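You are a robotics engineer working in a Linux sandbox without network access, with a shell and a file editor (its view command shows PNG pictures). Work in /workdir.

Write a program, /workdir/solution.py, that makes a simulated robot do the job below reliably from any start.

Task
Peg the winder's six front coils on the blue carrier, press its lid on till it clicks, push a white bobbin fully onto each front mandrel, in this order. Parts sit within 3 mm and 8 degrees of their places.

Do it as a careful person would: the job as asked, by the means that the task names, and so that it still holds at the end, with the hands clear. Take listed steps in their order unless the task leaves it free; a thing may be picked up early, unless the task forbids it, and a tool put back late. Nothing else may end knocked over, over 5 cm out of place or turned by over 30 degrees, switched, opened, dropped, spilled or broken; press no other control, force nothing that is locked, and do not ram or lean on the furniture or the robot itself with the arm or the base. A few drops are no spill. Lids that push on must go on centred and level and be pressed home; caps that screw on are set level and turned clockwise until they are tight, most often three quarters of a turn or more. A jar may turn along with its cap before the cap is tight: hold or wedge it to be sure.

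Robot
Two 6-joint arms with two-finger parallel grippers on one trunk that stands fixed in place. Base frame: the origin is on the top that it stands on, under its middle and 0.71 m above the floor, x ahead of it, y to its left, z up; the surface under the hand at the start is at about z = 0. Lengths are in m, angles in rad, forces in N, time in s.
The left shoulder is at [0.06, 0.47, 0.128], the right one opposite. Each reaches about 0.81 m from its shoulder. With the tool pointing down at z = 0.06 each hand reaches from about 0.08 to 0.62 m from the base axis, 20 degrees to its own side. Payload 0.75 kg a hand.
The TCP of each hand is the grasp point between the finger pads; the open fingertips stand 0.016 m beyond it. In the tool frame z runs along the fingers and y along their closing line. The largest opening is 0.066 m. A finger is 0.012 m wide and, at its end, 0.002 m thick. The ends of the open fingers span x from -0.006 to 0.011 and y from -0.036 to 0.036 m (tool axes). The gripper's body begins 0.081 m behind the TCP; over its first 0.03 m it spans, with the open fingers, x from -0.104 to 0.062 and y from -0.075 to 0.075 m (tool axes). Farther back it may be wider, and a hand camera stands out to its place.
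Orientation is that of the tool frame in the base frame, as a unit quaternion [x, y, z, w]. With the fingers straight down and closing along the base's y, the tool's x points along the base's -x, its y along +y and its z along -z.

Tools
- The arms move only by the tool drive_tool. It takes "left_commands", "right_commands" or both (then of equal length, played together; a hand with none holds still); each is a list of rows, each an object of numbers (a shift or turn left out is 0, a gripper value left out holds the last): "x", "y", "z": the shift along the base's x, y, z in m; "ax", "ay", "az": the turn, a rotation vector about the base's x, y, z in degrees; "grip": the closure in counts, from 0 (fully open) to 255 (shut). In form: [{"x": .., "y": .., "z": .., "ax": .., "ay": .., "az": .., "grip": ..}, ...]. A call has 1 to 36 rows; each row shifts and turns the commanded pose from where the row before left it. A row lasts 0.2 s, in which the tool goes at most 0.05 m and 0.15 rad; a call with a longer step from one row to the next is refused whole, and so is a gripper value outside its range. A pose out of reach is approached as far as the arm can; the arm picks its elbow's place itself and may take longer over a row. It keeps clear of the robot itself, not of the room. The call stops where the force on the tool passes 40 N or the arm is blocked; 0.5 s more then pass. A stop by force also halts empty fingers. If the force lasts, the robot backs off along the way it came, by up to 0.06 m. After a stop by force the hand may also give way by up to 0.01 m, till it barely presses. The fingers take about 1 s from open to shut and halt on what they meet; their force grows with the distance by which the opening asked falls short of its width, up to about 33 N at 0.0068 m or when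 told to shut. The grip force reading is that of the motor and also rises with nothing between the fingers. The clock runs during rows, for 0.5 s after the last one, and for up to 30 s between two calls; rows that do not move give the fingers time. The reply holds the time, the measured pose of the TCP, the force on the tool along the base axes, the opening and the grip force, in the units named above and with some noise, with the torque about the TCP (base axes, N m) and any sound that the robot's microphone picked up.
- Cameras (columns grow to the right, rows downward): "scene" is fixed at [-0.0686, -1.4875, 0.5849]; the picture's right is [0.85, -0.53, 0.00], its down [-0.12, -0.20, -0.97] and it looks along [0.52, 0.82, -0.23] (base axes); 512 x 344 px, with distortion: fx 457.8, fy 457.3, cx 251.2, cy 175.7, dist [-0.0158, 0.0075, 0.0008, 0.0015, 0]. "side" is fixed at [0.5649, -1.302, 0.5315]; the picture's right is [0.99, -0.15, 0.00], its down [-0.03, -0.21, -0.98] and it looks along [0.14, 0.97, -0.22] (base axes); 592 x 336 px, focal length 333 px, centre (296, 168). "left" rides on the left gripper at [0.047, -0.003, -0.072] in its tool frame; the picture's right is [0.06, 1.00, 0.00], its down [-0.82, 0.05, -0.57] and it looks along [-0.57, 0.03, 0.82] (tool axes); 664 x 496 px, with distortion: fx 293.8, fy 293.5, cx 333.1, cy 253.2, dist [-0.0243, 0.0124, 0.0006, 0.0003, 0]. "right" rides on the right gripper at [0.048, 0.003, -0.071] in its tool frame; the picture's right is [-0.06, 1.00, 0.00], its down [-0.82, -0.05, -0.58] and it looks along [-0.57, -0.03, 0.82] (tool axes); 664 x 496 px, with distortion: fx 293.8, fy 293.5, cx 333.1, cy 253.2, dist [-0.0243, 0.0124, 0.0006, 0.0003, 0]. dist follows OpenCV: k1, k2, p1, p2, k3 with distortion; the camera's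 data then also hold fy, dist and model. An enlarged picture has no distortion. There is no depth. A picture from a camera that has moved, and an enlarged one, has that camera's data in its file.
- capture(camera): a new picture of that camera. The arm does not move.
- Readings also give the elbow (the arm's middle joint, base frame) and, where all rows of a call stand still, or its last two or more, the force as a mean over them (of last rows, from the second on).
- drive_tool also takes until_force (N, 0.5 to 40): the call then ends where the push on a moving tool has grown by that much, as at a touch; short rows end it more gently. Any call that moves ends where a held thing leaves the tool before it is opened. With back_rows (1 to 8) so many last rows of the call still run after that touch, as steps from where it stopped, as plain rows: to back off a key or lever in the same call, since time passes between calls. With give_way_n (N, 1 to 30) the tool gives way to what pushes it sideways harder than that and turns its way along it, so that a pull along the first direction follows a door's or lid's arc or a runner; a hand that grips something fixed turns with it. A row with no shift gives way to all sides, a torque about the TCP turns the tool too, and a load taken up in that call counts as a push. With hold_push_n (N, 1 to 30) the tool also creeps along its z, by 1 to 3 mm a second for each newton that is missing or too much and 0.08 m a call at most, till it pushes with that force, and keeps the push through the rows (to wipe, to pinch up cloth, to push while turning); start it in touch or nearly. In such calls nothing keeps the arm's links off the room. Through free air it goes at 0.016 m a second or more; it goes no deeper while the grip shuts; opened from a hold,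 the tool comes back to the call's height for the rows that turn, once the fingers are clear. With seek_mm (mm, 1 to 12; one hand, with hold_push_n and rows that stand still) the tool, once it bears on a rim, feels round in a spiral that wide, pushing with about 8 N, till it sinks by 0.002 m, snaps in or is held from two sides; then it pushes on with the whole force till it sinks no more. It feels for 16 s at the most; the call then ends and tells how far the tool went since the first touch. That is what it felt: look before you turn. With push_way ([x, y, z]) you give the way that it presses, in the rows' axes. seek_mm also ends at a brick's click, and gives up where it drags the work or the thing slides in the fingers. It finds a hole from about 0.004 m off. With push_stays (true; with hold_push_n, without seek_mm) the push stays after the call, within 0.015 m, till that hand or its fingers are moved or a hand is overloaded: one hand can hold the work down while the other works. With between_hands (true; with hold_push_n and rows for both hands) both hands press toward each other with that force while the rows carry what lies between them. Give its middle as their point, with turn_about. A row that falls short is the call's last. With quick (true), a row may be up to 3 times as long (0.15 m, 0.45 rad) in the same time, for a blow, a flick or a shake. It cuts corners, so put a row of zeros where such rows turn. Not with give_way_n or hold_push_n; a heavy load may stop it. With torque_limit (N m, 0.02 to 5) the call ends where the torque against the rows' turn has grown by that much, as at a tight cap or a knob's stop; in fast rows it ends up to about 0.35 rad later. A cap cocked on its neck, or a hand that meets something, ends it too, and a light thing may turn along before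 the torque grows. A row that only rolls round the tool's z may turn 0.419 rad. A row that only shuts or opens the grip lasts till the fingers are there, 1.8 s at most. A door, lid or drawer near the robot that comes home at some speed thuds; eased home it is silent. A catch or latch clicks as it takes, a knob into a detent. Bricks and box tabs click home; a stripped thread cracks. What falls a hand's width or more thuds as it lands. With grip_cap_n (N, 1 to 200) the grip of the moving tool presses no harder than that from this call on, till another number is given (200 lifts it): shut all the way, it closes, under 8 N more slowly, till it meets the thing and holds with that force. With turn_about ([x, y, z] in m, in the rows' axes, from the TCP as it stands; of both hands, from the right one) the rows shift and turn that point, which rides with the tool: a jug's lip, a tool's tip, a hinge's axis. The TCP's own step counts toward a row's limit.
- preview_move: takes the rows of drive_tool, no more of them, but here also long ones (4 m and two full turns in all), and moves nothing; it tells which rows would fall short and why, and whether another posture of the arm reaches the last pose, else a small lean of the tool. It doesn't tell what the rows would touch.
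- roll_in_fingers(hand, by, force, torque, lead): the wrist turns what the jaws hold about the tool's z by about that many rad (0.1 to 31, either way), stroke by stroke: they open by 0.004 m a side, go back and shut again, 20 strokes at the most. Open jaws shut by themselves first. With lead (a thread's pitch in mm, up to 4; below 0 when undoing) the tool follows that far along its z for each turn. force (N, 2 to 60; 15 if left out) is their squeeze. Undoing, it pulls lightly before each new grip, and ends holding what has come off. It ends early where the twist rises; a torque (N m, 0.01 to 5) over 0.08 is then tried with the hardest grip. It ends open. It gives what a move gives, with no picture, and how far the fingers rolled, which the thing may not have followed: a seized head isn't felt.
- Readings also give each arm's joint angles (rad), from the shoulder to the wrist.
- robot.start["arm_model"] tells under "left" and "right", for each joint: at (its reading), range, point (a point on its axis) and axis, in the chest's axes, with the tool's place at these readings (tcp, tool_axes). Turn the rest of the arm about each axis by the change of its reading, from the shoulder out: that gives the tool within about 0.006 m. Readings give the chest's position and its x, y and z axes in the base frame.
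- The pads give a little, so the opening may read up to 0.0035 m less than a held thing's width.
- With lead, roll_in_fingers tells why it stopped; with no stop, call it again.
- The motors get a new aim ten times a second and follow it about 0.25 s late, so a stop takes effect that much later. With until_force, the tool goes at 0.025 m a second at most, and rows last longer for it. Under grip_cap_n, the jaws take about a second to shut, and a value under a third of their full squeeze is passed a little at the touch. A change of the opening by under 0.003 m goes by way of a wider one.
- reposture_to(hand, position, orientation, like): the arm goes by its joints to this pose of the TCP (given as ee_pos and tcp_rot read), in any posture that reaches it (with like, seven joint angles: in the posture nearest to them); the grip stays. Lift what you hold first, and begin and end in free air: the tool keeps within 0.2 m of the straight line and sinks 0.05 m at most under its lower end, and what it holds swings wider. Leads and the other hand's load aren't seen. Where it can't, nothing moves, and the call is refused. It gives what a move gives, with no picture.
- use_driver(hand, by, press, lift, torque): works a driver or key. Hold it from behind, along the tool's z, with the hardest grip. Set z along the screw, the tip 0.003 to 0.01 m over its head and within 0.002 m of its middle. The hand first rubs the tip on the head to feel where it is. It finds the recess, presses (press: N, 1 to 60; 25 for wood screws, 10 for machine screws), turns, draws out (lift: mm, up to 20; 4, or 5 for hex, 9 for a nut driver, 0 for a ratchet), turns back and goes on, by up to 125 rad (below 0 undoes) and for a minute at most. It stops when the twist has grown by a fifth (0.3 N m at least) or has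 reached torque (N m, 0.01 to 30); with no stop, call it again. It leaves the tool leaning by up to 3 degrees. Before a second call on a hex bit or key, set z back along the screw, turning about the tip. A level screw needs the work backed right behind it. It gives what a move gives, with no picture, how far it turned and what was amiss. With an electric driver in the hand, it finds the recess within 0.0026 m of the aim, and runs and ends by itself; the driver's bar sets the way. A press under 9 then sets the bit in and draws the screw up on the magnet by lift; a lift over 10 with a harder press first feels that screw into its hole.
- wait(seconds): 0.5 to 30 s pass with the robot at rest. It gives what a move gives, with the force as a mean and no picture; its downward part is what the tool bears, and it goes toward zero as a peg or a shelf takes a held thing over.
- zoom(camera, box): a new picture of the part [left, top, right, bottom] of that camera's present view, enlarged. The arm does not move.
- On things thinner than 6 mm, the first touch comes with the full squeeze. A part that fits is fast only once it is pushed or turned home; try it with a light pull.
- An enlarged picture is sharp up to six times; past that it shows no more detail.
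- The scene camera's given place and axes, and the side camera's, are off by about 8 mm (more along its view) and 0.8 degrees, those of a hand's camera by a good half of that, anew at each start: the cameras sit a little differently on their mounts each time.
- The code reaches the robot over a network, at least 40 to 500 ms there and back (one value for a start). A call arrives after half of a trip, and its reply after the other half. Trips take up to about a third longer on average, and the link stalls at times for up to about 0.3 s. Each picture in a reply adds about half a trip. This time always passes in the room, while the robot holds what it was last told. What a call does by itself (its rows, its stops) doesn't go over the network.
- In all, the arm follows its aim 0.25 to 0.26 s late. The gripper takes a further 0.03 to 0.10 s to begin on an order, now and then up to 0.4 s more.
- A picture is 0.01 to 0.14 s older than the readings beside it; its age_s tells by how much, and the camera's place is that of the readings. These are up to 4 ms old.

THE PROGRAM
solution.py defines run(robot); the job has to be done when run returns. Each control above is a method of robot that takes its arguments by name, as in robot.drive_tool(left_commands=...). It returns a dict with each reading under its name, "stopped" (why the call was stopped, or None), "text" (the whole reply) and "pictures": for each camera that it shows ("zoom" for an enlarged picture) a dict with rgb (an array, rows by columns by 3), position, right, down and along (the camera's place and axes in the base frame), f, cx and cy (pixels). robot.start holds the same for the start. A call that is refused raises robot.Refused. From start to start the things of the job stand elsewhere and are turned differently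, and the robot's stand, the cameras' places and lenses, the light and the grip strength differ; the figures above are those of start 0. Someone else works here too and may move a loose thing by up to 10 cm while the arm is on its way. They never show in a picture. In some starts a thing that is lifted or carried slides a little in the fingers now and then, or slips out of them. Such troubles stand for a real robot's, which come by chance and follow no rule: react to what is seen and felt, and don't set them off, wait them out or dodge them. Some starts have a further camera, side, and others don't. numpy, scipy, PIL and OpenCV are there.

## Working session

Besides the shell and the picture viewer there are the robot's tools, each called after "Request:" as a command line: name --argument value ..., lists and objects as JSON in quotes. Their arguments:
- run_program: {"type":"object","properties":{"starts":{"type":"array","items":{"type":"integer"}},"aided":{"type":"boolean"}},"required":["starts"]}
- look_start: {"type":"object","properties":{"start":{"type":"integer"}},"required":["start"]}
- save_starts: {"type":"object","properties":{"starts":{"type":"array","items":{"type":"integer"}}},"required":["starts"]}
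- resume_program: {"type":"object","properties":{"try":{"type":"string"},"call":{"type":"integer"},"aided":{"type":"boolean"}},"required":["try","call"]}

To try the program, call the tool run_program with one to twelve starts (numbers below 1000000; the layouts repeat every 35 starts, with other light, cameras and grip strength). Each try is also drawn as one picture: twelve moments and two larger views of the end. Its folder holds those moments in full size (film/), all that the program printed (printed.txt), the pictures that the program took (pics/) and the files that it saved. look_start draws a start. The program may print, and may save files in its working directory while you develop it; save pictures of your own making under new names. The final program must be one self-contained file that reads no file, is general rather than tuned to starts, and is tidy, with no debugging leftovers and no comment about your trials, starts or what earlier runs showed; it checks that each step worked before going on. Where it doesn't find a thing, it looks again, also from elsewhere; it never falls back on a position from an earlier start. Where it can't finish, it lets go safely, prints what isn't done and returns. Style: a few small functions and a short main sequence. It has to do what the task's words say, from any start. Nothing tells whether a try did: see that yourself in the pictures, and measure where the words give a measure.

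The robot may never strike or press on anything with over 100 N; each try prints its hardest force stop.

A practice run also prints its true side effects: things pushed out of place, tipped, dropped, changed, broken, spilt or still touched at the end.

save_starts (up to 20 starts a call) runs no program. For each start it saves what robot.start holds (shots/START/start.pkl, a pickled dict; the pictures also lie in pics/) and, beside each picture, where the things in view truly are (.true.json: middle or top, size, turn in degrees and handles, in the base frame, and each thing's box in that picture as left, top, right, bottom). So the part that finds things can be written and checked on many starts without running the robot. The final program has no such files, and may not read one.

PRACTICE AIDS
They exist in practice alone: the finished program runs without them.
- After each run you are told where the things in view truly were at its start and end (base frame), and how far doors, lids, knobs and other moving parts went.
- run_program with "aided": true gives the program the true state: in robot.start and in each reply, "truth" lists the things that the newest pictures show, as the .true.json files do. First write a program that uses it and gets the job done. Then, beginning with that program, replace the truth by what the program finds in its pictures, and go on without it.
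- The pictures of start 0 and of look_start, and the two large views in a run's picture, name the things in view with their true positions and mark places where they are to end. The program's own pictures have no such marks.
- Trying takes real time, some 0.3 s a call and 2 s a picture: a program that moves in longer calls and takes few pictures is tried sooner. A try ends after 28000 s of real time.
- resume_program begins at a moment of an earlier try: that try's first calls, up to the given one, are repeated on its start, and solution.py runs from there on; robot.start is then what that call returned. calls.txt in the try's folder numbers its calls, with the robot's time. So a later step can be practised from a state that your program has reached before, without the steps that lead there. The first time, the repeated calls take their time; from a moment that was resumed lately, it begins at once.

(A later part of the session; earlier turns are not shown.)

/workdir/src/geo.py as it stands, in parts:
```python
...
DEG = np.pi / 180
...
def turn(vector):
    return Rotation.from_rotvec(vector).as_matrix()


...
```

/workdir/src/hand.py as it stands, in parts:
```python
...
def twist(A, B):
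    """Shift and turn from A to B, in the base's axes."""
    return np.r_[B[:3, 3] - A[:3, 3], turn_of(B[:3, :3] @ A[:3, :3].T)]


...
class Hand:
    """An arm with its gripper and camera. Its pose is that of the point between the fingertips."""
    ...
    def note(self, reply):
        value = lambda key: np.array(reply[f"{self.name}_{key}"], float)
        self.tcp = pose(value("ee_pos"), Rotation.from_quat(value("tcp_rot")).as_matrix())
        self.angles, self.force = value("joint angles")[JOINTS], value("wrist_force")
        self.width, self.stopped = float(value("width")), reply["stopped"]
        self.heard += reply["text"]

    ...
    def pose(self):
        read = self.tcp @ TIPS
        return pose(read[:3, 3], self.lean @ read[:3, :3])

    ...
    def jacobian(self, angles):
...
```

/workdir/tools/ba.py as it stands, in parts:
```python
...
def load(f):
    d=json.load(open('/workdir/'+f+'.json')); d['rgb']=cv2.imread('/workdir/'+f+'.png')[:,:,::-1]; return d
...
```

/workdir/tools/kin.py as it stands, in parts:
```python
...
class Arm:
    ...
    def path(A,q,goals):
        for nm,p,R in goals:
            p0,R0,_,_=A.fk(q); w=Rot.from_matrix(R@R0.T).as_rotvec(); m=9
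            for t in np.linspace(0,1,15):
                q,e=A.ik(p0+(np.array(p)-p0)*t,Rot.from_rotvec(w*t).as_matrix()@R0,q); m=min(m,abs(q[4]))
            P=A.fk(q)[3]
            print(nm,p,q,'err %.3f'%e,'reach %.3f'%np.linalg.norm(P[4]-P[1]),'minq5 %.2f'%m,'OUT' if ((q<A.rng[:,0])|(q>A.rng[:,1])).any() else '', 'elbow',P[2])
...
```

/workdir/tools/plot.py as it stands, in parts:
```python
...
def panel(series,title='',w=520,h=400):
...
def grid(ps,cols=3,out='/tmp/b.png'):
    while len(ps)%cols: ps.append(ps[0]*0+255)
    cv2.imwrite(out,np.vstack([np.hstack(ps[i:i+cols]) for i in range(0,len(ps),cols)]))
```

```bash
cd /workdir; cat src/geo.py src/models.py
```

```text
import itertools

import cv2
import numpy as np
from scipy.ndimage import gaussian_filter1d
from scipy.spatial import ConvexHull
from scipy.spatial.transform import Rotation

MM = 1e-3
DEG = np.pi / 180
EX, EY, EZ = np.eye(3)


# ---------------------------------------------------------------- poses (4 x 4 matrices)

def pose(at=(0, 0, 0), rot=np.eye(3)):
    T = np.eye(4)
    T[:3, :3], T[:3, 3] = rot, at
    return T


def turn(vector):
    return Rotation.from_rotvec(vector).as_matrix()


def turn_of(rot):
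    return Rotation.from_matrix(rot).as_rotvec()


def inv(T):
    return pose(-T[:3, :3].T @ T[:3, 3], T[:3, :3].T)


def apply(T, points):
    return np.asarray(points) @ T[:3, :3].T + T[:3, 3]


def unit(v):
    return v / (np.linalg.norm(v, axis=-1, keepdims=True) + 1e-12)


def shifted(T, x=0.0, y=0.0, z=0.0):
    """T moved along its own axes."""
    return T @ pose((x, y, z))


def spun(T, angle):
    """T turned about its own z."""
    return T @ pose(rot=turn(EZ * angle))


def gap(A, B):
    """Shift and turn from A to B, in A's axes."""
    D = inv(A) @ B
    return np.r_[D[:3, 3], turn_of(D[:3, :3])]


# ---------------------------------------------------------------- wire models of the things (mm)

def rect(half_x, half_y, z, x=0.0, y=0.0):
    return np.array([(x + i * half_x, y + j * half_y, z) for i, j in ((1, 1), (-1, 1), (-1, -1), (1, -1))], float)


def rounded(half_x, half_y, radius, z):
    corners = rect(half_x - radius, half_y - radius, z)
    return np.array([c + radius * np.array([np.cos(a), np.sin(a), 0]) for k, c in enumerate(corners)
                     for a in np.pi / 2 * (k + np.linspace(0, 1, 5))])


class Shape:
    """Short straight edge pieces, and convex solids that may hide them."""

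    def __init__(self, piece):
        self.piece, self.ends, self.solids = piece, np.zeros((0, 2, 3)), []

    def lines(self, starts, stops):
        for a, b in zip(np.asarray(starts, float), np.asarray(stops, float)):
            marks = np.linspace(a, b, int(np.linalg.norm(b - a) / self.piece) + 2) * MM
            self.ends = np.concatenate([self.ends, np.stack([marks[:-1], marks[1:]], 1)])
        return self

    def ring(self, points):
        return self.lines(points, np.roll(points, -1, 0))

    def solid(self, *rings):
        self.solids.append(np.unique(ConvexHull(np.vstack(rings) * MM).equations.round(8), axis=0))
        return self

    def block(self, low, high):
        return self.ring(low).ring(high).lines(low, high).solid(low, high)

    def hides(self, eye, points, grow=-0.05 * MM):
        """Which of the points can't be seen from the eye (both in the shape's axes)."""
        hidden = np.zeros(len(points), bool)
        for planes in self.solids:
            slope = (points - eye) @ planes[:, :3].T
            with np.errstate(divide="ignore", invalid="ignore"):
                t = (grow - planes[:, 3] - planes[:, :3] @ eye) / slope
            enter = np.where(slope < 0, t, 0).max(1)
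            hidden |= enter < np.where(slope >= 0, t, 1).min(1).clip(max=1)
        return hidden


# ---------------------------------------------------------------- pictures and model fitting

class View:
    """A picture without distortion. Poses given to it are in the camera's axes."""

    def __init__(self, picture):
        self.f, self.centre = picture["f"], np.array([picture["cx"], picture["cy"]])
        self.rgb = np.ascontiguousarray(picture["rgb"])
        self.size = np.array(self.rgb.shape[1::-1])
        if "dist" in picture:
            lens = np.array([[self.f, 0, self.centre[0]], [0, self.f, self.centre[1]], [0, 0, 1]])
            given = lens * [[1, 1, 1], [1, picture["fy"] / self.f, 1], [1, 1, 1]]
            maps = cv2.initUndistortRectifyMap(given, np.array(picture["dist"], float), None, lens,
                                               tuple(self.size), cv2.CV_32FC1)
            self.rgb = cv2.remap(self.rgb, *maps, cv2.INTER_CUBIC, borderMode=cv2.BORDER_REPLICATE)
        self.tone = np.sqrt(self.rgb.astype(np.float32) + 8)
        self.blockers = []

    def pixels(self, points):
        return points[..., :2] / np.maximum(points[..., 2:], 1e-3) * self.f + self.centre

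    def rays(self, pixels):
        flat = (np.asarray(pixels, float) - self.centre) / self.f
        return np.concatenate([flat, np.ones(flat.shape[:-1] + (1,))], -1)

    def visible(self, shape, T):
        """The shape's edge pieces that show when it lies at T."""
        middle = shape.ends.mean(1)
        seen = apply(T, middle)
        ends = self.pixels(apply(T, shape.ends))
        keep = (seen[:, 2] > 0.01) & ((ends > 5) & (ends < self.size - 6)).all((1, 2))
        keep &= np.linalg.norm(ends[:, 1] - ends[:, 0], axis=1) > 1
        keep &= ~shape.hides(inv(T)[:3, 3], middle)
        for other, place in self.blockers:
            keep &= ~other.hides(inv(place)[:3, 3], apply(inv(place), seen), grow=1.2 * MM)
        return shape.ends[keep]

    def edges(self, ends, reach):
        """For each piece (pixels): its normal, and how far along it the best edge lies, and how clear it is."""
        middle, half = ends.mean(1), (ends[:, 1] - ends[:, 0]) / 2
        normal = unit(half[:, ::-1] * [1, -1])
        steps = np.arange(-int(reach) - 4, int(reach) + 4.1, 0.5)
        grid = (middle[:, None, None] + normal[:, None, None] * steps[:, None, None]
                + half[:, None, None] * np.linspace(-0.8, 0.8, 7)[:, None]).astype(np.float32)
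        strip = cv2.remap(self.tone, grid.reshape(len(ends), -1, 2), None, cv2.INTER_LINEAR,
                          borderMode=cv2.BORDER_REPLICATE).reshape(len(ends), len(steps), 7, 3).mean(2)
        slope = 2 * np.linalg.norm(gaussian_filter1d(strip, 1.8, axis=1, order=1), axis=2)
        left, mid, right = slope[:, :-2], slope[:, 1:-1], slope[:, 2:]
        place = steps[1:-1] + 0.25 * (left - right) / np.minimum(left - 2 * mid + right, -1e-6)
        clear = np.where((mid > left) & (mid >= right), mid ** 2 / (mid ** 2 + 0.25 ** 2), 0)
        pick = np.arange(len(ends)), (clear * np.sqrt(mid) / (1 + (2 * steps[1:-1] / reach) ** 4)).argmax(1)
        return normal, np.where(clear[pick] > 0, place[pick], 0), clear[pick]

    def fit(self, shape, T, doubt, prior=None, reaches=(8, 6, 4, 3, 2, 2)):
        """Pull the shape onto the picture's edges. doubt: spread of shift and turn about the prior.

        Returns the pose and the share of the visible edges that were found."""
        prior = T if prior is None else prior
        share = 0.0
        for reach in reaches:
            ends = self.visible(shape, T)
            if len(ends) < 8:
                return T, 0.0
            points = ends.mean(1)
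            normal, offset, clear = self.edges(self.pixels(apply(T, ends)), reach)
            target = self.pixels(apply(T, points)) + normal * offset[:, None]
            for _ in range(4):
                seen = apply(T, points)
                miss = ((target - self.pixels(seen)) * normal).sum(1)
                pull = np.c_[normal, -(normal * seen[:, :2]).sum(1) / seen[:, 2]] * self.f / seen[:, 2:] @ T[:3, :3]
                rows = np.c_[pull, np.cross(points, pull)]
                weight = clear / (1 + (3 * miss / reach) ** 2) / (0.5 + reach / 4) ** 2
                step = np.linalg.solve((rows.T * weight) @ rows + np.diag(doubt ** -2.0),
                                       rows.T @ (weight * miss) + gap(T, prior) / doubt ** 2)
                T = T @ pose(step[:3], turn(step[3:]))
            share = np.mean((clear > 0.4) & (np.abs(miss) < 1.3))
        return T, share

    def edge_maps(self, shrink):
        """How clear an edge runs through each pixel, for eight directions of its normal."""
        small = cv2.GaussianBlur(cv2.resize(self.tone, None, fx=1 / shrink, fy=1 / shrink,
                                            interpolation=cv2.INTER_AREA), (0, 0), 0.7)
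        gx, gy = (cv2.Sobel(small, cv2.CV_32F, i, 1 - i, scale=1 / 8) for i in (1, 0))
        across = [np.linalg.norm(gx * np.cos(a) + gy * np.sin(a), axis=2) for a in np.arange(8) * np.pi / 8]
        maps = []
        for k in range(8):
            strength = np.maximum(across[k] - 1.5 * across[k - 4], 0)
            strength = (strength / (strength + 0.25)).astype(np.float32)
            maps.append(cv2.GaussianBlur(strength, (0, 0), 0.6) - cv2.GaussianBlur(strength, (0, 0), 4))
        return maps

    def search(self, shape, guesses, radius, shrink=2, keep=4):
        """Slide each guess over the picture, by up to radius (m). Returns the best poses, best first."""
        far = int(radius * self.f / guesses[0][2, 3] / shrink) + 1
        maps = [np.pad(m, far + 1) for m in self.edge_maps(shrink)]
        found = []
        for T in guesses:
            ends = self.pixels(apply(T, self.visible(shape, T)))
            if len(ends) < 8:
                continue
            run = ends[:, 1] - ends[:, 0]
            ways = np.rint(np.arctan2(-run[:, 0], run[:, 1]) * 8 / np.pi).astype(int) % 8
            spots = np.rint((ends.mean(1) + 0.5) / shrink - 0.5).astype(int) + 1
            score = sum(maps[k][v:v + 2 * far + 1, u:u + 2 * far + 1] for k, (u, v) in zip(ways, spots)) / len(ends)
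            v, u = np.unravel_index(score.argmax(), score.shape)
            slide = np.array([u - far, v - far, 0]) * shrink * T[2, 3] / self.f
            found.append((score.max(), pose(slide) @ T))
        return [T for _, T in sorted(found, key=lambda item: -item[0])[:keep]]
from geo import *


def part_shape():
    """A coil or bobbin: origin amid the outer face, z into the hole, y along the metal strip."""
    face = rounded(12, 13, 8.5, 0)
    shape = Shape(3.1).ring(face).solid(face, face + EZ).ring(face + 18 * EZ)
    return shape.ring(rect(5.35, 11.9, -0.06)).ring(rect(4.2, 4.2, -0.06)).solid(rect(5, 5, 1), rect(5, 5, 18))


def carrier_shape():
    """Origin under its middle, z up, y along its length."""
    shape = Shape(5).ring(rect(44.3, 70.3, 4.3)).ring(rect(45, 71, 0.5)).solid(rect(45, 71, 0), rect(44.5, 70.5, 4.3))
    deck = rect(39.8, 65.6, 5), rect(39.8, 65.6, 8), rect(38.3, 64, 11)
    shape.ring(deck[0]).ring(deck[1]).ring(deck[2]).solid(*deck)
    for x, y in PEGS:
        neck, tip = rect(3.7, 3.7, 23.5, x, y), rect(2.45, 2.45, 26, x, y)
        shape.block(rect(3.7, 3.7, 11, x, y), neck).ring(tip).solid(neck, tip)
    return shape


def mandrel_shape():
    """A bare mandrel on its holder, in the axes of a part that sits on it."""
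    tip, neck, foot = rect(2.65, 2.65, 4), rect(3.93, 3.93, 6.5), rect(3.93, 3.93, 19)
    return Shape(2.5).ring(rect(11.7, 12, 19.3, 0.3)).ring(tip).ring(neck).lines(neck, foot).solid(tip, neck, foot)


def lid_shape():
    """The lid's handle: origin under the middle of the lid, z up, y along its length."""
    return Shape(3).block(rect(6, 20, 33), rect(6, 20, 47))


def finger_shape(width):
    """The edges of both fingers: origin between their tips, in the tool's axes."""
    shape = Shape(3)
    for side in np.array([(1, 1, 1), (1, -1, 1)]):
        half = width / MM / 2 - 0.12
        near, far, outer = np.array([(4.78, half, 0), (-4.78, half, 0), (4.78, half + 2.8, 0)])
        shape.lines(np.array([near, far, outer]) * side,
                    np.array([far, far + (-8.8, 2.4, -25), outer + (5.35, 9.7, -25)]) * side)
    return shape


def finger_blocks(width):
    """The room that the fingers take up."""
    shape = Shape(3)
    for side in np.array([(1, 1, 1), (1, -1, 1)]):
        half = width / MM / 2
        shape.solid(rect(4.8, 1.4, 0, 0, half + 1.4) * side, rect(22, 11, -50, 0, half + 12) * side)
    return shape


PEGS = [(x, y) for x in (21, -21) for y in (44, 0, -44)]
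PART, CARRIER, MANDREL, LID = part_shape(), carrier_shape(), mandrel_shape(), lid_shape()
PART_ROOM = Shape(3).solid(rounded(12, 13, 8.5, 0), rounded(12, 13, 8.5, 19))
```

```bash
cd /workdir; cat src/hand.py; cat tools/rec.py tools/exp.py; cat solution.py
```

```text
from models import *

JOINTS = [0, 1, 3, 4, 5, 6]
TIPS = pose((0.0025, 0, 0.016))


def twist(A, B):
    """Shift and turn from A to B, in the base's axes."""
    return np.r_[B[:3, 3] - A[:3, 3], turn_of(B[:3, :3] @ A[:3, :3].T)]


def camera_pose(picture):
    u, _, v = np.linalg.svd(np.c_[picture["right"], picture["down"], picture["along"]])
    return pose(picture["position"], u @ v)


class Hand:
    """An arm with its gripper and camera. Its pose is that of the point between the fingertips."""

    def __init__(self, robot, name):
        self.robot, self.name = robot, name
        self.model = robot.start["arm_model"][name]
        self.lean, self.slack, self.heard = np.eye(3), np.zeros(6), ""
        self.note(robot.start)
        self.mount = inv(self.tcp) @ camera_pose(robot.start["pictures"][name])
        self.eye = inv(TIPS) @ self.mount

    def note(self, reply):
        value = lambda key: np.array(reply[f"{self.name}_{key}"], float)
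        self.tcp = pose(value("ee_pos"), Rotation.from_quat(value("tcp_rot")).as_matrix())
        self.angles, self.force = value("joint angles")[JOINTS], value("wrist_force")
        self.width, self.stopped = float(value("width")), reply["stopped"]
        self.heard += reply["text"]

    @property
    def pose(self):
        read = self.tcp @ TIPS
        return pose(read[:3, 3], self.lean @ read[:3, :3])

    @property
    def camera(self):
        return self.pose @ self.eye

    def tcp_for(self, target):
        return pose(target[:3, 3], self.lean.T @ target[:3, :3]) @ inv(TIPS)

    def jacobian(self, angles):
        T, axes = np.eye(4), []
        for k, angle in zip(JOINTS, angles):
            point, axis = apply(T, self.model["point"][k]), T[:3, :3] @ unit(np.array(self.model["axis"][k]))
            rot = turn(axis * (angle - self.model["at"][k]))
            T = pose(point - rot @ point, rot) @ T
            axes.append((point, axis))
        tcp = apply(T, self.model["tcp"])
        return np.array([np.r_[np.cross(axis, tcp - point), axis] for point, axis in axes]).T

    def in_joints(self, step, angles):
        J = self.jacobian(angles)
        return np.linalg.solve(J.T @ J + 1e-5 * np.eye(6), J.T @ step)

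    def dead_band(self, angles):
        """How far each joint trails its command. The shoulder's friction grows with the arm's reach."""
        J = self.jacobian(angles)
        lever = abs(J[2, 1] - 0.12 * np.cross(J[3:, 1], J[3:, 5])[2])
        return np.array([4.7, 28 * lever, 8.5, 3, 2.7, 5.5]) * 1e-3

    def drive(self, steps, grip=None, **options):
        rows = [dict(zip(("x", "y", "z", "ax", "ay", "az"), map(float, np.r_[s[:3], s[3:] / DEG]))) for s in steps]
        if grip is not None:
            rows[0]["grip"] = float(np.clip(255 * (1 - grip / 0.066), 0, 255))
        self.note(self.robot.drive_tool(**{f"{self.name}_commands": rows}, **options))
        if self.stopped:
            self.slack = np.zeros(6)

    def grip(self, width, **options):
        self.drive([np.zeros(6)], grip=width, **options)

    def move(self, ways, stride, **options):
        """Straight moves, one after the other. Joints that turn back are led through their dead band."""
        steps, angles = [], self.angles
        for way in ways:
            count = int(max(np.linalg.norm(way[:3]) / stride, np.linalg.norm(way[3:]) / 0.11)) + 1
            for _ in range(count):
                change, band = self.in_joints(way / count, angles), self.dead_band(angles)
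                slack = np.clip(self.slack + change * count / 3e-3, -1, 1)
                lead = self.jacobian(angles) @ (band * (slack - self.slack))
                lead /= max(1, np.linalg.norm(lead[:3]) / 0.018, np.linalg.norm(lead[3:]) / 0.038)
                self.slack = self.slack + self.in_joints(lead, angles) / band
                steps.append(way / count + lead)
                angles = angles + change
        for first in range(0, len(steps), 36):
            self.drive(steps[first:first + 36], **options)
            if self.stopped:
                break

    def travel(self, *targets, stride=0.03, **options):
        stops = [self.tcp] + [self.tcp_for(target) for target in targets]
        self.move([twist(a, b) for a, b in zip(stops, stops[1:])], stride, **options)

    def push(self, way, stride=0.003, **options):
        self.move([np.r_[way, 0, 0, 0]], stride, **options)

    def approach(self, target, axis, within=0.7 * MM, tries=6):
        """Run up to the target along the axis till the reading is on it, so that no joint has to turn back later."""
        joints = self.in_joints(np.r_[axis * 0.008, 0, 0, 0], self.angles)
        run = self.jacobian(self.angles) @ (np.sign(joints) * np.maximum(np.abs(joints), 0.008))
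        run[:3] += axis * max(0.008 - run[:3] @ axis, 0)
        for k in range(tries):
            self.move([twist(self.tcp, self.tcp_for(target)) * (1 if k < 2 else 0.7) - run, np.zeros(6), run], 0.02)
            miss = twist(self.pose, target)
            beside = np.linalg.norm(np.cross(miss[:3], axis))
            if beside < within and abs(miss[:3] @ axis) < 1.5 * MM and np.linalg.norm(miss[3:]) < 1.2 * DEG:
                break

    def view(self, middle=None, span=0.0):
        """A picture of the hand's camera; with a middle, enlarged to about that span (m) around it."""
        if middle is None:
            picture = self.robot.capture(camera=self.name)["pictures"][self.name]
        else:
            lens, seen = self.robot.start["pictures"][self.name], apply(inv(self.camera), middle)
            size = np.array(lens["rgb"].shape[1::-1])
            half = size / 2 * np.clip(span * lens["f"] / seen[2] / size[1], 0.17, 0.95)
            spot = np.clip(seen[:2] / seen[2] * lens["f"] + (lens["cx"], lens["cy"]), half, size - half)
            box = [int(v) for v in np.r_[spot - half, spot + half]]
            picture = self.robot.zoom(camera=self.name, box=box)["pictures"]["zoom"]
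        self.tcp = camera_pose(picture) @ inv(self.mount)
        view = View(picture)
        view.blockers = [(finger_blocks(self.width), inv(self.eye))]
        return view

    def find_fingers(self):
        """Learn where the camera sits, as seen from the fingertips."""
        view, shape, guess = self.view(self.pose[:3, 3], 0.065), finger_shape(self.width), inv(self.eye)
        view.blockers = []
        guesses = [pose(guess[:3, 3] * k, guess[:3, :3]) for k in np.arange(0.86, 1.15, 0.015)]
        fits = [view.fit(shape, T, np.r_[[0.01] * 3, [0.004] * 3]) for T in view.search(shape, guesses, 0.015)]
        T, share = max(fits, key=lambda fit: fit[1])
        self.eye = inv(T)
        return share

    def locate(self, view, shape, guess, radius, tilt=3 * DEG, spins=(0,)):
        """Find a shape near its guessed pose. Returns its pose and the share of its edges that showed."""
        T = inv(self.camera) @ guess
        depths = 1 + np.arange(-radius, radius * 1.01, 0.04 * T[2, 3]) / T[2, 3]
        guesses = [spun(pose(T[:3, 3] * k, T[:3, :3]), a) for k in depths for a in spins]
        doubt = np.r_[[0.01] * 3, [tilt] * 2, 5 * DEG]
        fits = [view.fit(shape, T, doubt) for T in view.search(shape, guesses, radius, shrink=3)]
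        T, share = max(fits, key=lambda fit: fit[1], default=(T, 0))
        return self.camera @ T, share

    def level(self, seen, known):
        """Correct the hand's lean so that a thing seen with these axes gets the known ones."""
        fix = known @ seen[:3, :3].T
        self.lean = fix @ self.lean
        tips = self.pose[:3, 3]
        return pose(tips + fix @ (seen[:3, 3] - tips), known)
"""dev only: logging proxy round the robot"""
import sys,pickle,re,numpy as np,cv2,os,traceback
sys.path[:0]=['/workdir/src','/workdir/tools']
np.set_printoptions(precision=1,suppress=True,linewidth=190)
from geo import *
SKIP=('stops so far','stopped in','left_','right_','time_s','chest','left joints','right joints')
class Rec:
    def __init__(s,robot,verbose=True):
        s.r=robot; s.start=robot.start; s.Refused=robot.Refused; s.log=[]; s.n=0; s.verbose=verbose; s.truth={}; s.tag=''
        s.last=robot.start
    def __getattr__(s,name):
        f=getattr(s.r,name)
        def call(**kw):
            rep=f(**kw); s.n+=1
            e=dict(n=s.n,name=name,kw=kw,tag=s.tag,r={k:v for k,v in rep.items() if k!='pictures'})
            if name in('capture','zoom'):
                e.update(kind='pic',pic=list(rep['pictures'].values())[0],r={k:v for k,v in s.last.items() if k!='pictures'},truth=rep.get('truth'))
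            else:
                e['kind']='move'
                if 'time_s' in rep: s.last=rep
                if s.verbose and 'time_s' in rep:
                    h='left' if 'left_commands' in kw or kw.get('hand')=='left' else 'right'
                    extra=[l for l in rep['text'].split('\n') if not l.startswith(SKIP)]
                    print(s.n,s.tag,h[0],'t',rep['time_s'],np.array(rep[h+'_ee_pos'])*1e3,'F',np.array(rep[h+'_wrist_force']),'w %.1f'%(rep[h+'_width']*1e3),rep[h+'_grip_force'],(rep['stopped'] or '')[:90],extra or '')
            s.log.append(e); return rep
        return call
    def save(s): pickle.dump(dict(start=s.start,log=s.log),open('log.pkl','wb'))
def draw(v,shape,T,im=None,col=(0,255,0)):
    im=v.rgb.copy() if im is None else im
    for a,b in v.pixels(apply(T,v.visible(shape,T))):
        m=(a+b)/2; h=(b-a)*.25
        cv2.line(im,tuple(np.rint((m-h)*16).astype(int)),tuple(np.rint((m+h)*16).astype(int)),col,1,cv2.LINE_AA,4)
    return im
def keep(name,im): cv2.imwrite(name+'.jpg',im[:,:,::-1],[cv2.IMWRITE_JPEG_QUALITY,92])
def mmdeg(g): return g*np.r_[[1e3]*3,[1/DEG]*3]
def tool(tilt,yaw=0,roll=0): return turn(EZ*yaw*DEG)@turn(EY*(180-tilt)*DEG)@turn(EZ*roll*DEG)
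def truth(robot,name): return [t for t in (robot.start['truth']['things'] if isinstance(robot.start['truth'],dict) else robot.start['truth']) if t['name']==name]
def guarded(main):
    def run(robot):
        R=Rec(robot)
        try: main(R)
        except Exception: traceback.print_exc(file=sys.stdout)
        R.save()
    return run
from rec import *
from hand import *
AX=tool(90); DOWN=tool(0)
def flat(S):
    return turn(EZ*np.arctan2(-S[0,1],S[1,1]))
class X:
    def __init__(s,R): s.R=R; s.k=0
    def look(s,h,shape,P,rad,span,known,tag,blockers=(),middle=None,spins=(0,)):
        v=h.view(P[:3,3] if middle is None else middle,span+2*rad); v.blockers+=[(b,inv(h.camera)@T) for b,T in blockers]
        S,sh=h.locate(v,shape,P,rad,spins=np.array(spins)*DEG)
        s.k+=1; keep('v%02d_%s'%(s.k,tag),draw(v,shape,inv(h.camera)@S))
        Q=S if known is None else h.level(S,known(S)); print('  look',s.k,tag,'share %.2f'%sh,mmdeg(gap(P,S)),'lean',turn_of(h.lean)/DEG,Q[:3,3]*1e3); return Q
    def take(s,h,P,known,depth=.011):
        R=s.R; R.tag='take'; ax=P[:3,2]
        P=s.look(h,PART,P,.02,.04,known,'far',spins=(-6,-3,0,3,6))
        h.travel(shifted(P,z=-.02),grip=.035)
        P=s.look(h,PART,P,.005,.035,known,'near')
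        h.approach(shifted(P,z=-.004),ax,within=.001)
        h.push(ax*((shifted(P,z=depth)[:3,3]-h.pose[:3,3])@ax)); print('  miss',mmdeg(gap(shifted(P,z=depth),h.pose)))
        h.grip(0); H=inv(h.pose)@P
        R.tag='pull'; h.push(-ax*.032,stride=.004)
        S=s.look(h,PART,h.pose@H,.005,.03,None,'held'); H=inv(h.pose)@S; print('  H',mmdeg(gap(np.eye(4),H)))
        return P,H
    def seat(s,C,k): return C@pose(np.r_[PEGS[k],30]*MM,DOWN)
    def peg(s,h,H,C,k,full):
        R=s.R; R.tag='peg'
        bl=lambda C:[(PART_ROOM,h.pose@H)]+[(PART_ROOM,s.seat(C,j)) for j in full]
        h.travel(shifted(s.seat(C,k),z=-.05)@inv(H))
        C=s.look(h,CARRIER,C,.02,.09,flat,'car',bl(C),spins=(-4,-2,0,2,4))
        h.travel(shifted(s.seat(C,k),z=-.028)@inv(H))
        H=inv(h.pose)@s.look(h,PART,h.pose@H,.005,.03,None,'held')
        C=s.look(h,CARRIER,C,.004,.08,flat,'car',bl(C),middle=s.seat(C,k)[:3,3]-[.015,0,.01])
        h.approach(shifted(s.seat(C,k),z=-.019)@inv(H),-EZ)
        C=s.look(h,CARRIER,C,.004,.08,flat,'car',bl(C),middle=s.seat(C,k)[:3,3]-[.015,0,.01])
        rep=lambda:print('  part off seat',mmdeg(gap(s.seat(C,k),h.pose@H)))
        rep()
        for i in range(4): h.push(-EZ*.0055); rep()
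        h.grip(.033); h.push(EZ*.03,stride=.006)
        s.look(h,PART,s.seat(C,k),.005,.04,None,'pegged')
        return C
import sys; sys.path.insert(0,'/workdir/tools')
from exp import *
def main(R):
    x=X(R); h=Hand(R,'right'); l=Hand(R,'left')
    cs=sorted([t['centre'] for t in truth(R,'wound coil') if t['centre'][0]<.5],key=lambda c:c[1]); X0=cs[0][0]
    S=lambda x=0,y=0,z=0: np.r_[x,y,z,0,0,0]*1e-3
    for hand,idx in ((l,(5,4)),(h,(3,0,1))):
      for ci in idx:
        c=np.array(cs[ci]); P=pose(c-EX*.0095,AX); R.tag='go'
        if ci==idx[0]: hand.travel(pose([.27,hand.pose[1,3]*.6+c[1]*.4,.32],tool(45)),shifted(P,z=-.06),grip=.045); print('fingers',hand.find_fingers())
        else: hand.travel(shifted(P,z=-.06),grip=.045)
        kn=lambda S:AX
        P=x.look(hand,PART,P,.03,.04,kn,'far',spins=(-6,-3,0,3,6))
        hand.travel(shifted(P,z=-.012),grip=.035)
        P=x.look(hand,PART,P,.005,.035,kn,'near'); R.tag='settle'
        hand.approach(shifted(P,z=-.004),EX); R.tag='in'
        hand.travel(shifted(P,z=.011),stride=.004); print('  miss',mmdeg(gap(shifted(P,z=.011),hand.pose)))
        hand.grip(0); R.tag='k'
        for d in (S(x=4),S(y=3),S(y=-3)):
            n=0
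            while n<8 and np.linalg.norm(hand.force)<18: hand.drive([d/2]*2+[S()]*2); n+=1
            hand.drive([-d/2]*(2*n)+[S()]*2)
        if ci==1:
            R.tag='turret'
            for d in [-1.5]*6+[1.5]*14+[-1.5]*14:
                hand.drive([S(z=d)]+[S()]*2)
                if hand.stopped: break
        R.tag='leave'; hand.grip(.04); hand.travel(shifted(P,z=-.06))
      hand.travel(pose([.27,.3 if hand is l else -.3,.32],tool(45)))
run=guarded(main)
```

```bash
cd /workdir; cat old/stiff.py tools/kin.py tools/plot.py tools/lm.py; ls old; grep -E " k | turret " runs/015_start0/printed.txt | cut -c1-130 | head -150
```

```text
import sys; sys.path.insert(0,'/workdir/tools')
from rec import *
from hand import *
from kin import Arm
from plot import *
def series(run,n):
    D=pickle.load(open(f'/workdir/runs/{run}/log.pkl','rb'))
    class R: start=D['start']
    h=Hand(R,n); A=Arm(D['start']['arm_model'][n]); cmd=h.tcp.copy(); out=[]
    for e in D['log']:
        if e['kind']!='move' or n+'_commands' not in e['kw']: continue
        for r in e['kw'][n+'_commands']:
            cmd=pose(cmd[:3,3]+[r.get(k,0) for k in 'xyz'],turn(np.array([r.get(k,0) for k in('ax','ay','az')])*DEG)@cmd[:3,:3])
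        h.note(e['r'])
        if h.stopped or 'out of reach' in e['r']['text']: break
        q=h.angles[JOINTS]; qm=A.ik(h.tcp[:3,3],h.tcp[:3,:3],q)[0]; qc=A.ik(cmd[:3,3],cmd[:3,:3],qm)[0]
        tau=-h.jacobian().T@np.r_[e['r'][n+'_wrist_force'],e['r'][n+'_wrist_torque']]
        out.append((q,qc-qm,tau))
    return np.array(out)
if __name__=='__main__':
    SS=[series(*a) for a in (('010_start0','right'),('011_start0','right'),('012_start0','left'),('012_start0','right'))]
    grid([panel([(S[:,1,j]*1e3,S[:,2,j]) for S in SS],j) for j in range(6)])
import numpy as np, pickle
from scipy.spatial.transform import Rotation as Rot
st=pickle.load(open('/workdir/shots/0/start.pkl','rb'))
class Arm:
    def __init__(s,m,chest=(0,0,0.128)):
        k=[0,1,3,4,5,6]
        s.at=np.array(m['at'])[k]; s.rng=np.array(m['range'])[k]
        s.pt=np.array(m['point'])[k]+chest; s.ax=np.array(m['axis'])[k]; s.ax/=np.linalg.norm(s.ax,axis=1)[:,None]
        s.p=np.array(m['tcp'])+chest; s.R=Rot.from_matrix(np.array(m['tool_axes']).T).as_matrix()
    def fk(s,q):
        R=np.eye(3); t=np.zeros(3); A=[];P=[]
        for i in range(6):
            a=R@s.ax[i]; p=R@s.pt[i]+t; A.append(a);P.append(p)
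            Q=Rot.from_rotvec(a*(q[i]-s.at[i])).as_matrix()
            R=Q@R; t=Q@(t-p)+p
        p=R@s.p+t; A=np.array(A);P=np.array(P)
        return p,R@s.R,np.vstack([np.cross(A,p-P).T,A.T]),P
    def ik(s,p,R,q):
        q=np.array(q,float)
        for i in range(200):
            p0,R0,J,_=s.fk(q)
            e=np.r_[p-p0,Rot.from_matrix(R@R0.T).as_rotvec()]
            if np.linalg.norm(e)<1e-5: break
            d=J.T@np.linalg.solve(J@J.T+1e-4*np.eye(6),e)
            q=q+d*min(1,0.2/np.abs(d).max())
        return q,np.linalg.norm(e)
R_=Arm(st['arm_model']['right']); L_=Arm(st['arm_model']['left'])
def frame(a,u,b):
    a=np.array(a,float);u=np.array(u,float);b=np.radians(b)
    z=np.cos(b)*a+np.sin(b)*u; x=np.cos(b)*u-np.sin(b)*a
    return np.c_[x,np.cross(z,x),z]
if __name__=='__main__':
    np.set_printoptions(precision=2,suppress=True,linewidth=150)
    def path(A,q,goals):
        for nm,p,R in goals:
            p0,R0,_,_=A.fk(q); w=Rot.from_matrix(R@R0.T).as_rotvec(); m=9
            for t in np.linspace(0,1,15):
                q,e=A.ik(p0+(np.array(p)-p0)*t,Rot.from_rotvec(w*t).as_matrix()@R0,q); m=min(m,abs(q[4]))
            P=A.fk(q)[3]
            print(nm,p,q,'err %.3f'%e,'reach %.3f'%np.linalg.norm(P[4]-P[1]),'minq5 %.2f'%m,'OUT' if ((q<A.rng[:,0])|(q>A.rng[:,1])).any() else '', 'elbow',P[2])
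    for b in (25,):
        print('beta',b)
        M=frame([1,0,0],[0,1,0],b); T=frame([0,0,-1],[0,1,0],b)
        g=[('tab',[.25,-.3,.2],T)]
        for X in (.398,.448):
            for y in (-.426,-.376,-.276,-.176,-.076,.024,.124): g.append(('man',[X-.012,y,.227],M))
            g.append(('back',[X-.06,-.426,.227],M))
        g+=[('tab',[.25,0,.15],T)]+[('car',p,T) for p in ([.33,.131,.03],[.24,.16,.03],[.15,.09,.03],[.2,0,.03])]
        g+=[('bob',p,T) for p in ([.32,-.33,.03],[.19,-.44,.03],[.17,-.38,.03],[.25,-.46,.03])]
        g+=[('bob30',[.19,-.44,.03],frame([0,0,-1],[-.5,.866,0],b)),('bob-30',[.22,-.44,.03],frame([0,0,-1],[.5,.866,0],b))]
        path(R_,R_.at,g)
import cv2,numpy as np
COL=[(0,0,255),(0,160,0),(255,0,0),(0,160,255),(200,0,200),(160,160,0),(0,0,0),(120,120,120)]
def panel(series,title='',w=520,h=400):
    im=np.full((h,w,3),255,np.uint8); X=np.concatenate([s[0] for s in series]); Y=np.concatenate([s[1] for s in series])
    x0,x1,y0,y1=X.min(),X.max()+1e-9,Y.min(),Y.max()+1e-9
    f=lambda x,y:(int(45+(x-x0)/(x1-x0)*(w-60)),int(h-25-(y-y0)/(y1-y0)*(h-45)))
    def ticks(a,b):
        s=10**np.floor(np.log10((b-a)/3)); s*=min([k for k in (1,2,5,10) if (b-a)/(s*k)<9]); return np.arange(np.ceil(a/s),np.floor(b/s)+1)*s
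    for t in ticks(x0,x1): cv2.line(im,f(t,y0),f(t,y1),(220,)*3); cv2.putText(im,'%.3g'%t,(f(t,y0)[0]-10,h-8),0,.38,(0,0,0))
    for t in ticks(y0,y1): cv2.line(im,f(x0,t),f(x1,t),(220,)*3); cv2.putText(im,'%.3g'%t,(2,f(x0,t)[1]+4),0,.38,(0,0,0))
    for k,s in enumerate(series):
        for x,y in zip(*s): cv2.circle(im,f(x,y),2,COL[k%8],-1,cv2.LINE_AA)
    cv2.putText(im,str(title),(50,14),0,.5,(0,0,0)); return im
def grid(ps,cols=3,out='/tmp/b.png'):
    while len(ps)%cols: ps.append(ps[0]*0+255)
    cv2.imwrite(out,np.vstack([np.hstack(ps[i:i+cols]) for i in range(0,len(ps),cols)]))
import sys,pickle,cv2,numpy as np
def pics(run): return [e for e in pickle.load(open(f'/workdir/runs/{run}/log.pkl','rb'))['log'] if e['kind']=='pic']
def sheet(ims,out='/tmp/m.png',cols=3,scale=1.0,labels=None):
    T=[]
    h=max(i.shape[0] for i in ims); w=max(i.shape[1] for i in ims)
    for k,i in enumerate(ims):
        t=np.zeros((h,w,3),np.uint8); t[:i.shape[0],:i.shape[1]]=i
        t=cv2.resize(t,None,fx=scale,fy=scale,interpolation=cv2.INTER_AREA)
        if labels: cv2.putText(t,str(labels[k]),(3,14),0,0.45,(255,255,0),1)
        T.append(t)
    cols=min(cols,len(T))
    while len(T)%cols: T.append(T[0]*0)
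    cv2.imwrite(out,np.vstack([np.hstack(T[i:i+cols]) for i in range(0,len(T),cols)])[:,:,::-1])
if __name__=='__main__':
    P=pics(sys.argv[1]); idx=[int(a) for a in sys.argv[4:]] or range(len(P))
    sheet([P[i]['pic']['rgb'] for i in idx],cols=int(sys.argv[2]),scale=float(sys.argv[3]),labels=[f"{i} {P[i]['tag']}" for i in idx])
band.py
car.py
coil.py
fing.py
j.py
mand.py
stiff.py
top.py
tray.py
11 k l t 15.8 [373.7  54.5 236.8] F [-8.1  8.3  0. ] w 22.9 33.1  
12 k l t 17.4 [374.5  54.6 236.5] F [-14.6  15.8   1.5] w 22.9 32.9  
13 k l t 19.4 [374.5  54.6 236.5] F [-4.8  5.   0.3] w 22.9 32.9  
14 k l t 20.9 [374.3  54.6 236.3] F [-1.5 -0.7  1.4] w 22.9 32.6  
15 k l t 22.5 [374.1  54.6 236.2] F [-0.2 -3.8  2.1] w 22.9 32.8  
16 k l t 24.1 [373.5  54.8 236.3] F [ 4.  -8.2  1.7] w 22.9 33.1  
17 k l t 25.7 [373.1  55.  236.2] F [  6.2 -13.1   1.5] w 22.9 32.8  
18 k l t 27.2 [372.7  55.1 236. ] F [  8.8 -17.2   0.7] w 22.9 32.7  
19 k l t 30.4 [372.8  54.7 236.7] F [-3.3  6.3  0. ] w 22.9 33.1  
20 k l t 32.0 [373.3  54.6 236.7] F [-6.   8.9  0.7] w 22.9 33.2  
21 k l t 33.6 [374.1  54.4 236.9] F [-7.4 12.7  0.9] w 22.9 32.7  
22 k l t 35.1 [374.3  54.3 236.9] F [-12.4  18.6   1.6] w 22.9 33.3  
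23 k l t 37.5 [374.2  54.5 236.7] F [-5.3  2.4  1.7] w 23.0 33.2  
34 k l t 51.3 [371.5 -43.3 237.1] F [-4.5  7.7  0.6] w 23.0 32.8  
35 k l t 52.9 [372.2 -43.8 237.1] F [-10.2  14.3   0.2] w 23.0 33.0  
36 k l t 54.5 [372.4 -43.8 237.2] F [-17.7  22.3   0.4] w 23.0 33.6  
37 k l t 56.8 [372.3 -43.8 237.1] F [-4.5  4.6  1.5] w 23.0 32.9  
38 k l t 58.4 [372.1 -43.8 236.8] F [-1.4 -3.7  2.8] w 23.0 32.5  
39 k l t 60.0 [371.7 -43.7 236.6] F [ 2.8 -8.4  3.2] w 23.0 33.1  
40 k l t 61.5 [371.5 -43.3 236.5] F [  4.6 -13.9   2.5] w 23.0 33.0  
41 k l t 63.1 [370.8 -43.3 236.4] F [ 10.3 -20.7   2.6] w 23.0 33.7  
42 k l t 65.9 [371.  -43.5 237.6] F [-3.8  7.7  0.7] w 23.0 33.1  
43 k l t 67.5 [371.5 -43.7 237.7] F [-5.9 12.1 -0.2] w 23.0 32.8  
44 k l t 69.0 [372.4 -43.9 237.3] F [-7.7 16.   0.2] w 23.0 32.5  
45 k l t 70.6 [372.8 -44.  237.5] F [-14.2  25.9   0.2] w 23.0 33.7  
46 k l t 73.0 [372.5 -43.8 236.9] F [-3.5  1.4  3.1] w 22.9 33.4  
58 k r t 91.5 [ 388.  -127.5  234.9] F [-8.4 -7.8  1.6] w 23.1 32.9  
59 k r t 93.1 [ 388.8 -127.3  235. ] F [-16.6 -14.5   1.4] w 23.1 32.9  
60 k r t 95.0 [ 388.8 -127.5  235. ] F [-4.4 -5.3 -0.4] w 23.1 33.2  
61 k r t 96.6 [ 388.8 -127.4  235. ] F [-6.2 -8.   1. ] w 23.1 32.9  
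62 k r t 98.2 [ 388.7 -127.2  235. ] F [-11.  -12.6   1.6] w 23.1 32.9  
63 k r t 99.8 [ 388.7 -127.1  235. ] F [-14.  -17.1   0.8] w 23.1 33.2  
64 k r t 102.2 [ 388.9 -127.3  235. ] F [-4.9 -4.1  2.7] w 23.2 32.8  
65 k r t 103.7 [ 389.  -127.5  235. ] F [-1.3  1.2  0.9] w 23.2 32.8  
66 k r t 105.3 [ 389.  -127.6  235. ] F [0.4 3.6 1.4] w 23.2 33.3  
67 k r t 106.9 [ 388.8 -127.7  234.9] F [3.1 7.2 1.5] w 23.2 32.8  
68 k r t 108.4 [ 388.7 -128.   235.2] F [ 5.8 12.7 -0.2] w 23.2 33.4  
69 k r t 110.0 [ 388.3 -128.1  235.3] F [ 8.6 15.   1. ] w 23.2 33.5  
70 k r t 111.6 [ 388.  -128.4  235.1] F [10.3 18.   0.2] w 23.2 33.3  
71 k r t 115.2 [ 387.5 -127.5  235. ] F [-3.6 -6.3  0.1] w 23.2 33.2  
86 k r t 136.7 [ 388.2 -426.   234.9] F [-24.3  -0.8   0.9] w 24.8 33.5  
87 k r t 138.3 [ 388.2 -426.1  234.9] F [-1.1 -0.9 -0.7] w 24.8 32.8  
88 k r t 139.8 [ 388.  -426.1  235. ] F [-1.4 -2.3 -0.3] w 24.8 32.6  
89 k r t 141.4 [ 387.9 -426.   235.1] F [-1.4 -4.4 -0.2] w 24.8 32.9  
90 k r t 143.0 [ 387.8 -426.   235.1] F [-5.7 -6.9 -1. ] w 24.8 32.4  
91 k r t 144.6 [ 387.9 -425.9  235. ] F [-6.3 -8.   0.7] w 24.8 33.0  
92 k r t 146.1 [ 388.1 -426.4  234.9] F [-5.9 -8.9  0.1] w 24.1 33.0  
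93 k r t 147.7 [ 388.1 -426.3  234.9] F [-12.4 -12.2   0. ] w 24.1 33.6  
94 k r t 149.3 [ 388.2 -426.3  234.8] F [-13.6 -13.7  -0.1] w 24.1 33.1  
95 k r t 153.2 [ 388.8 -426.3  235.3] F [-6.2  0.8 -0.4] w 23.1 32.9  
96 k r t 154.8 [ 388.8 -426.3  235.3] F [-9.7  2.  -1. ] w 23.1 32.8  
97 k r t 156.4 [ 388.8 -426.3  235.4] F [-3.3  4.   0.1] w 23.1 32.8  
98 k r t 158.0 [ 388.7 -426.3  235.4] F [-2.4  5.7  0.3] w 23.1 33.3  
99 k r t 159.6 [ 388.7 -426.3  235.5] F [-0.9  7.7 -0.1] w 23.1 32.9  
100 k r t 161.1 [ 388.6 -426.3  235.6] F [-0.3  9.8  0.4] w 23.0 33.0  
101 k r t 162.7 [ 388.6 -426.3  235.7] F [ 2.5 11.6 -0.6] w 23.0 33.7  
102 k r t 164.3 [ 388.6 -426.1  235.8] F [ 4.4 13.8  0.1] w 23.0 33.2  
103 k r t 165.8 [ 388.8 -426.   235.8] F [ 2.4 15.5 -0.2] w 23.0 32.8  
104 k r t 170.2 [ 387.6 -426.   235.6] F [-4.1 -1.   0. ] w 23.0 33.4  
114 k r t 182.8 [ 389.5 -326.9  235.2] F [-18.2  -6.2   0. ] w 23.2 32.8  
115 k r t 184.4 [ 389.5 -327.   235.1] F [-3.6 -2.1 -1.7] w 23.2 33.2  
116 k r t 186.0 [ 389.4 -327.   235.2] F [-1.1 -3.7  0.1] w 23.1 32.7  
117 k r t 187.6 [ 389.3 -326.8  235.1] F [-9.  -7.1  1. ] w 23.1 32.9  
118 k r t 189.1 [ 389.3 -326.7  235.1] F [-12.2  -9.6   0.2] w 23.1 32.7  
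119 k r t 190.7 [ 389.3 -326.6  235.1] F [-11.9 -11.4   0.8] w 23.1 33.0  
120 k r t 192.3 [ 389.5 -326.7  235. ] F [-16.7 -13.9   1.6] w 23.1 33.3  
121 k r t 195.5 [ 389.9 -327.1  235.2] F [-11.3  -1.7  -0.6] w 23.1 32.8  
122 k r t 197.0 [ 389.9 -327.2  235.2] F [-7.8  0.9 -0.2] w 23.1 33.2  
123 k r t 198.6 [ 389.8 -327.3  235.3] F [-3.8  2.9 -0.6] w 23.1 33.7  
124 k r t 200.2 [ 389.8 -327.4  235.3] F [-1.   5.4 -0.7] w 23.1 32.5  
125 k r t 201.8 [ 390.  -327.4  235.3] F [ 2.3  7.7 -0.2] w 23.1 33.5  
126 k r t 203.3 [ 389.6 -327.7  236.1] F [ 7.3 11.7 -0.3] w 23.1 32.8  
127 k r t 204.9 [ 389.3 -327.8  236.2] F [ 6.7 12.2  0.1] w 23.1 33.3  
128 k r t 206.5 [ 389.1 -327.8  236.4] F [ 6.7 14.3  0. ] w 23.1 33.2  
129 k r t 208.1 [ 388.7 -327.8  236.6] F [ 8.1 14.8  0.5] w 23.1 32.6  
130 k r t 212.4 [ 388.7 -326.7  235.4] F [-5.5 -5.2  0.8] w 23.0 33.2  
131 turret r t 213.8 [ 389.  -326.7  235.4] F [-5.4 -4.6  1.2] w 23.0 33.5  
132 turret r t 215.2 [ 389.5 -326.8  235.4] F [-6.  -4.3  2. ] w 23.0 33.0  
133 turret r t 216.6 [ 390.  -326.7  235.1] F [-5.3 -3.6  3. ] w 23.0 33.0  
134 turret r t 218.0 [ 390.2 -326.7  235.1] F [-4.4 -1.2  2.8] w 23.0 33.6  
135 turret r t 219.3 [ 390.2 -326.6  235.1] F [-6.5 -4.1  4.2] w 23.0 33.0  
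136 turret r t 220.7 [ 390.2 -326.6  235.1] F [-9.3 -4.1  5.3] w 23.0 32.5  
137 turret r t 222.1 [ 390.2 -326.6  235.1] F [-5.  -3.6  3.6] w 23.0 33.3  
138 turret r t 223.4 [ 390.3 -326.6  235. ] F [-6.5 -2.6  3.5] w 23.0 32.8  
139 turret r t 224.8 [ 390.4 -326.7  235.1] F [-6.4 -2.8  0.7] w 23.0 32.2  
140 turret r t 226.2 [ 390.4 -326.7  235.1] F [-6.1 -3.1  1.4] w 23.0 33.2  
141 turret r t 227.6 [ 390.4 -326.8  235.1] F [-2.5 -2.3  0.6] w 23.0 33.4  
142 turret r t 228.9 [ 390.4 -326.8  235.1] F [-1.8 -1.7 -0.6] w 23.0 33.3  
143 turret r t 230.3 [ 390.4 -326.8  235.2] F [-1.1 -1.8 -0.3] w 23.0 33.1  
144 turret r t 231.7 [ 390.4 -326.8  235.3] F [-1.3 -0.9 -2.2] w 23.0 33.2  
145 turret r t 233.2 [ 390.4 -326.9  235.4] F [ 0.1 -0.7 -4.5] w 23.0 32.8  
146 turret r t 234.5 [ 390.3 -327.   235.7] F [-0.5 -1.4 -4.6] w 23.0 32.8  
147 turret r t 235.9 [ 390.4 -327.   235.9] F [-1.7  0.  -5. ] w 23.0 32.3  
148 turret r t 237.3 [ 390.3 -327.   236.1] F [-0.4  0.1 -5.3] w 23.0 33.2  
149 turret r t 238.7 [ 390.2 -327.1  236.6] F [ 1.   0.2 -7.1] w 23.0 33.0  
150 turret r t 240.0 [ 390.1 -327.1  236.8] F [-0.4  0.  -6.1] w 23.0 32.7  
151 turret r t 241.4 [ 390.2 -327.1  237. ] F [-0.8 -1.2 -5.8] w 23.0 33.3  
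152 turret r t 242.8 [ 390.1 -327.1  237.1] F [-0.3  1.3 -4.2] w 23.0 32.5  
153 turret r t 244.2 [ 390.  -327.1  237.5] F [-1.2 -1.2 -4.5] w 23.0 32.7  
154 turret r t 245.5 [ 390.  -327.1  237.7] F [-2.3 -2.1 -3.3] w 23.0 33.2  
155 turret r t 246.9 [ 390.  -327.   237.7] F [-3.1 -1.9 -3.7] w 23.0 33.1  
156 turret r t 248.3 [ 390.  -327.   237.7] F [-2.6 -1.6 -2.7] w 23.0 32.8  
157 turret r t 249.7 [ 390.2 -326.8  236.6] F [-7.2 -3.1 -0.9] w 23.0 33.0  
158 turret r t 251.0 [ 390.3 -326.8  236.3] F [-6.9 -3.  -0.5] w 23.0 32.7  
159 turret r t 252.6 [ 390.3 -327.   236. ] F [-1.2 -1.9  0.1] w 23.0 32.8  
160 turret r t 253.9 [ 390.4 -327.   235.8] F [-5.  -3.   1.1] w 23.0 33.5  
161 turret r t 255.3 [ 390.5 -326.9  235.5] F [-4.7 -2.8  2.1] w 23.0 32.4  
162 turret r t 256.7 [ 390.5 -326.8  235.5] F [-4.6 -3.7  1.8] w 23.0 33.0  
163 turret r t 258.1 [ 390.5 -326.8  235.4] F [-9.1 -3.1  4.7] w 23.0 33.3  
164 turret r t 259.4 [ 390.5 -326.8  235.3] F [-8.5 -3.6  5.2] w 23.0 32.9  
```

```bash
cd /workdir; cat > old/kfit.py <<'EOF'
import sys; sys.path.insert(0,'/workdir/tools')
from rec import *
from hand import *
from kin import Arm
from plot import *
def series(run,n,tags):
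    D=pickle.load(open(f'/workdir/runs/{run}/log.pkl','rb'))
    class R: start=D['start']
    h=Hand(R,n); A=Arm(D['start']['arm_model'][n]); cmd=h.tcp.copy(); out=[]; segs=[]; prev=None
    for e in D['log']:
        if e['kind']!='move' or n+'_commands' not in e['kw']: continue
        for r in e['kw'][n+'_commands']:
            cmd=pose(cmd[:3,3]+[r.get(k,0) for k in 'xyz'],turn(np.array([r.get(k,0) for k in('ax','ay','az')])*DEG)@cmd[:3,:3])
        h.note(e['r'])
        if h.stopped: cmd=h.tcp.copy()
        if e['tag'] in tags:
            if prev not in tags: segs.append([])
            q=h.angles; J=h.jacobian(q)
            dq=np.linalg.solve(J,twist(h.tcp,cmd))
            W=np.r_[e['r'][n+'_wrist_force'],e['r'][n+'_wrist_torque']]
            segs[-1].append((q,dq,-J.T@W,W,twist(h.tcp,cmd)))
        prev=e['tag']
    return [np.array(s) for s in segs]
if __name__=='__main__':
    SS=sum([series(r,a,('k','turret')) for r in ('015_start0','015_start2') for a in ('left','right')],[])
    print(len(SS))
    grid([panel([((S[:,1,j]-S[0,1,j]*0)*1e3,S[:,2,j]) for S in SS],j) for j in range(6)])
    for S in SS: print(S[0,0],[round(np.polyfit(S[:,1,j],S[:,2,j],1)[0],1) for j in range(6)])
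EOF
python3 old/kfit.py
```

```text
10
[ 1.3  0.4  1.8 -1.8  1.3  2.2] [np.float64(74.5), np.float64(96.4), np.float64(129.4), np.float64(79.8), np.float64(147.6), np.float64(1.5)]
[ 1.4  0.7  1.2 -1.7  1.3  2. ] [np.float64(58.2), np.float64(76.2), np.float64(130.9), np.float64(68.6), np.float64(147.2), np.float64(1.3)]
[ 1.2  0.2  2.  -1.8  1.3  2.2] [np.float64(81.9), np.float64(120.8), np.float64(139.5), np.float64(81.9), np.float64(125.1), np.float64(0.3)]
[ 0.3 -0.5  2.8 -2.6  0.7  2.8] [np.float64(72.1), np.float64(102.5), np.float64(162.6), np.float64(55.2), np.float64(90.4), np.float64(1.9)]
[ 0.8 -0.3  2.6 -2.1  1.   2.4] [np.float64(90.4), np.float64(123.4), np.float64(140.5), np.float64(45.9), np.float64(103.5), np.float64(4.9)]
[ 1.1  0.3  1.9 -1.8  1.2  2.2] [np.float64(125.8), np.float64(90.0), np.float64(145.7), np.float64(86.7), np.float64(164.0), np.float64(-3.3)]
[ 1.2  0.5  1.4 -1.7  1.2  2. ] [np.float64(73.8), np.float64(63.3), np.float64(125.8), np.float64(89.8), np.float64(146.9), np.float64(0.3)]
[ 1.2  0.4  1.7 -1.8  1.2  2.1] [np.float64(120.7), np.float64(93.5), np.float64(137.2), np.float64(75.4), np.float64(138.8), np.float64(-1.9)]
[ 0.5 -0.3  2.6 -2.5  0.8  2.6] [np.float64(82.2), np.float64(97.8), np.float64(169.3), np.float64(65.3), np.float64(72.2), np.float64(0.8)]
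[ 0.8 -0.1  2.4 -2.1  1.   2.4] [np.float64(89.4), np.float64(117.0), np.float64(169.2), np.float64(47.7), np.float64(71.0), np.float64(3.4)]
```

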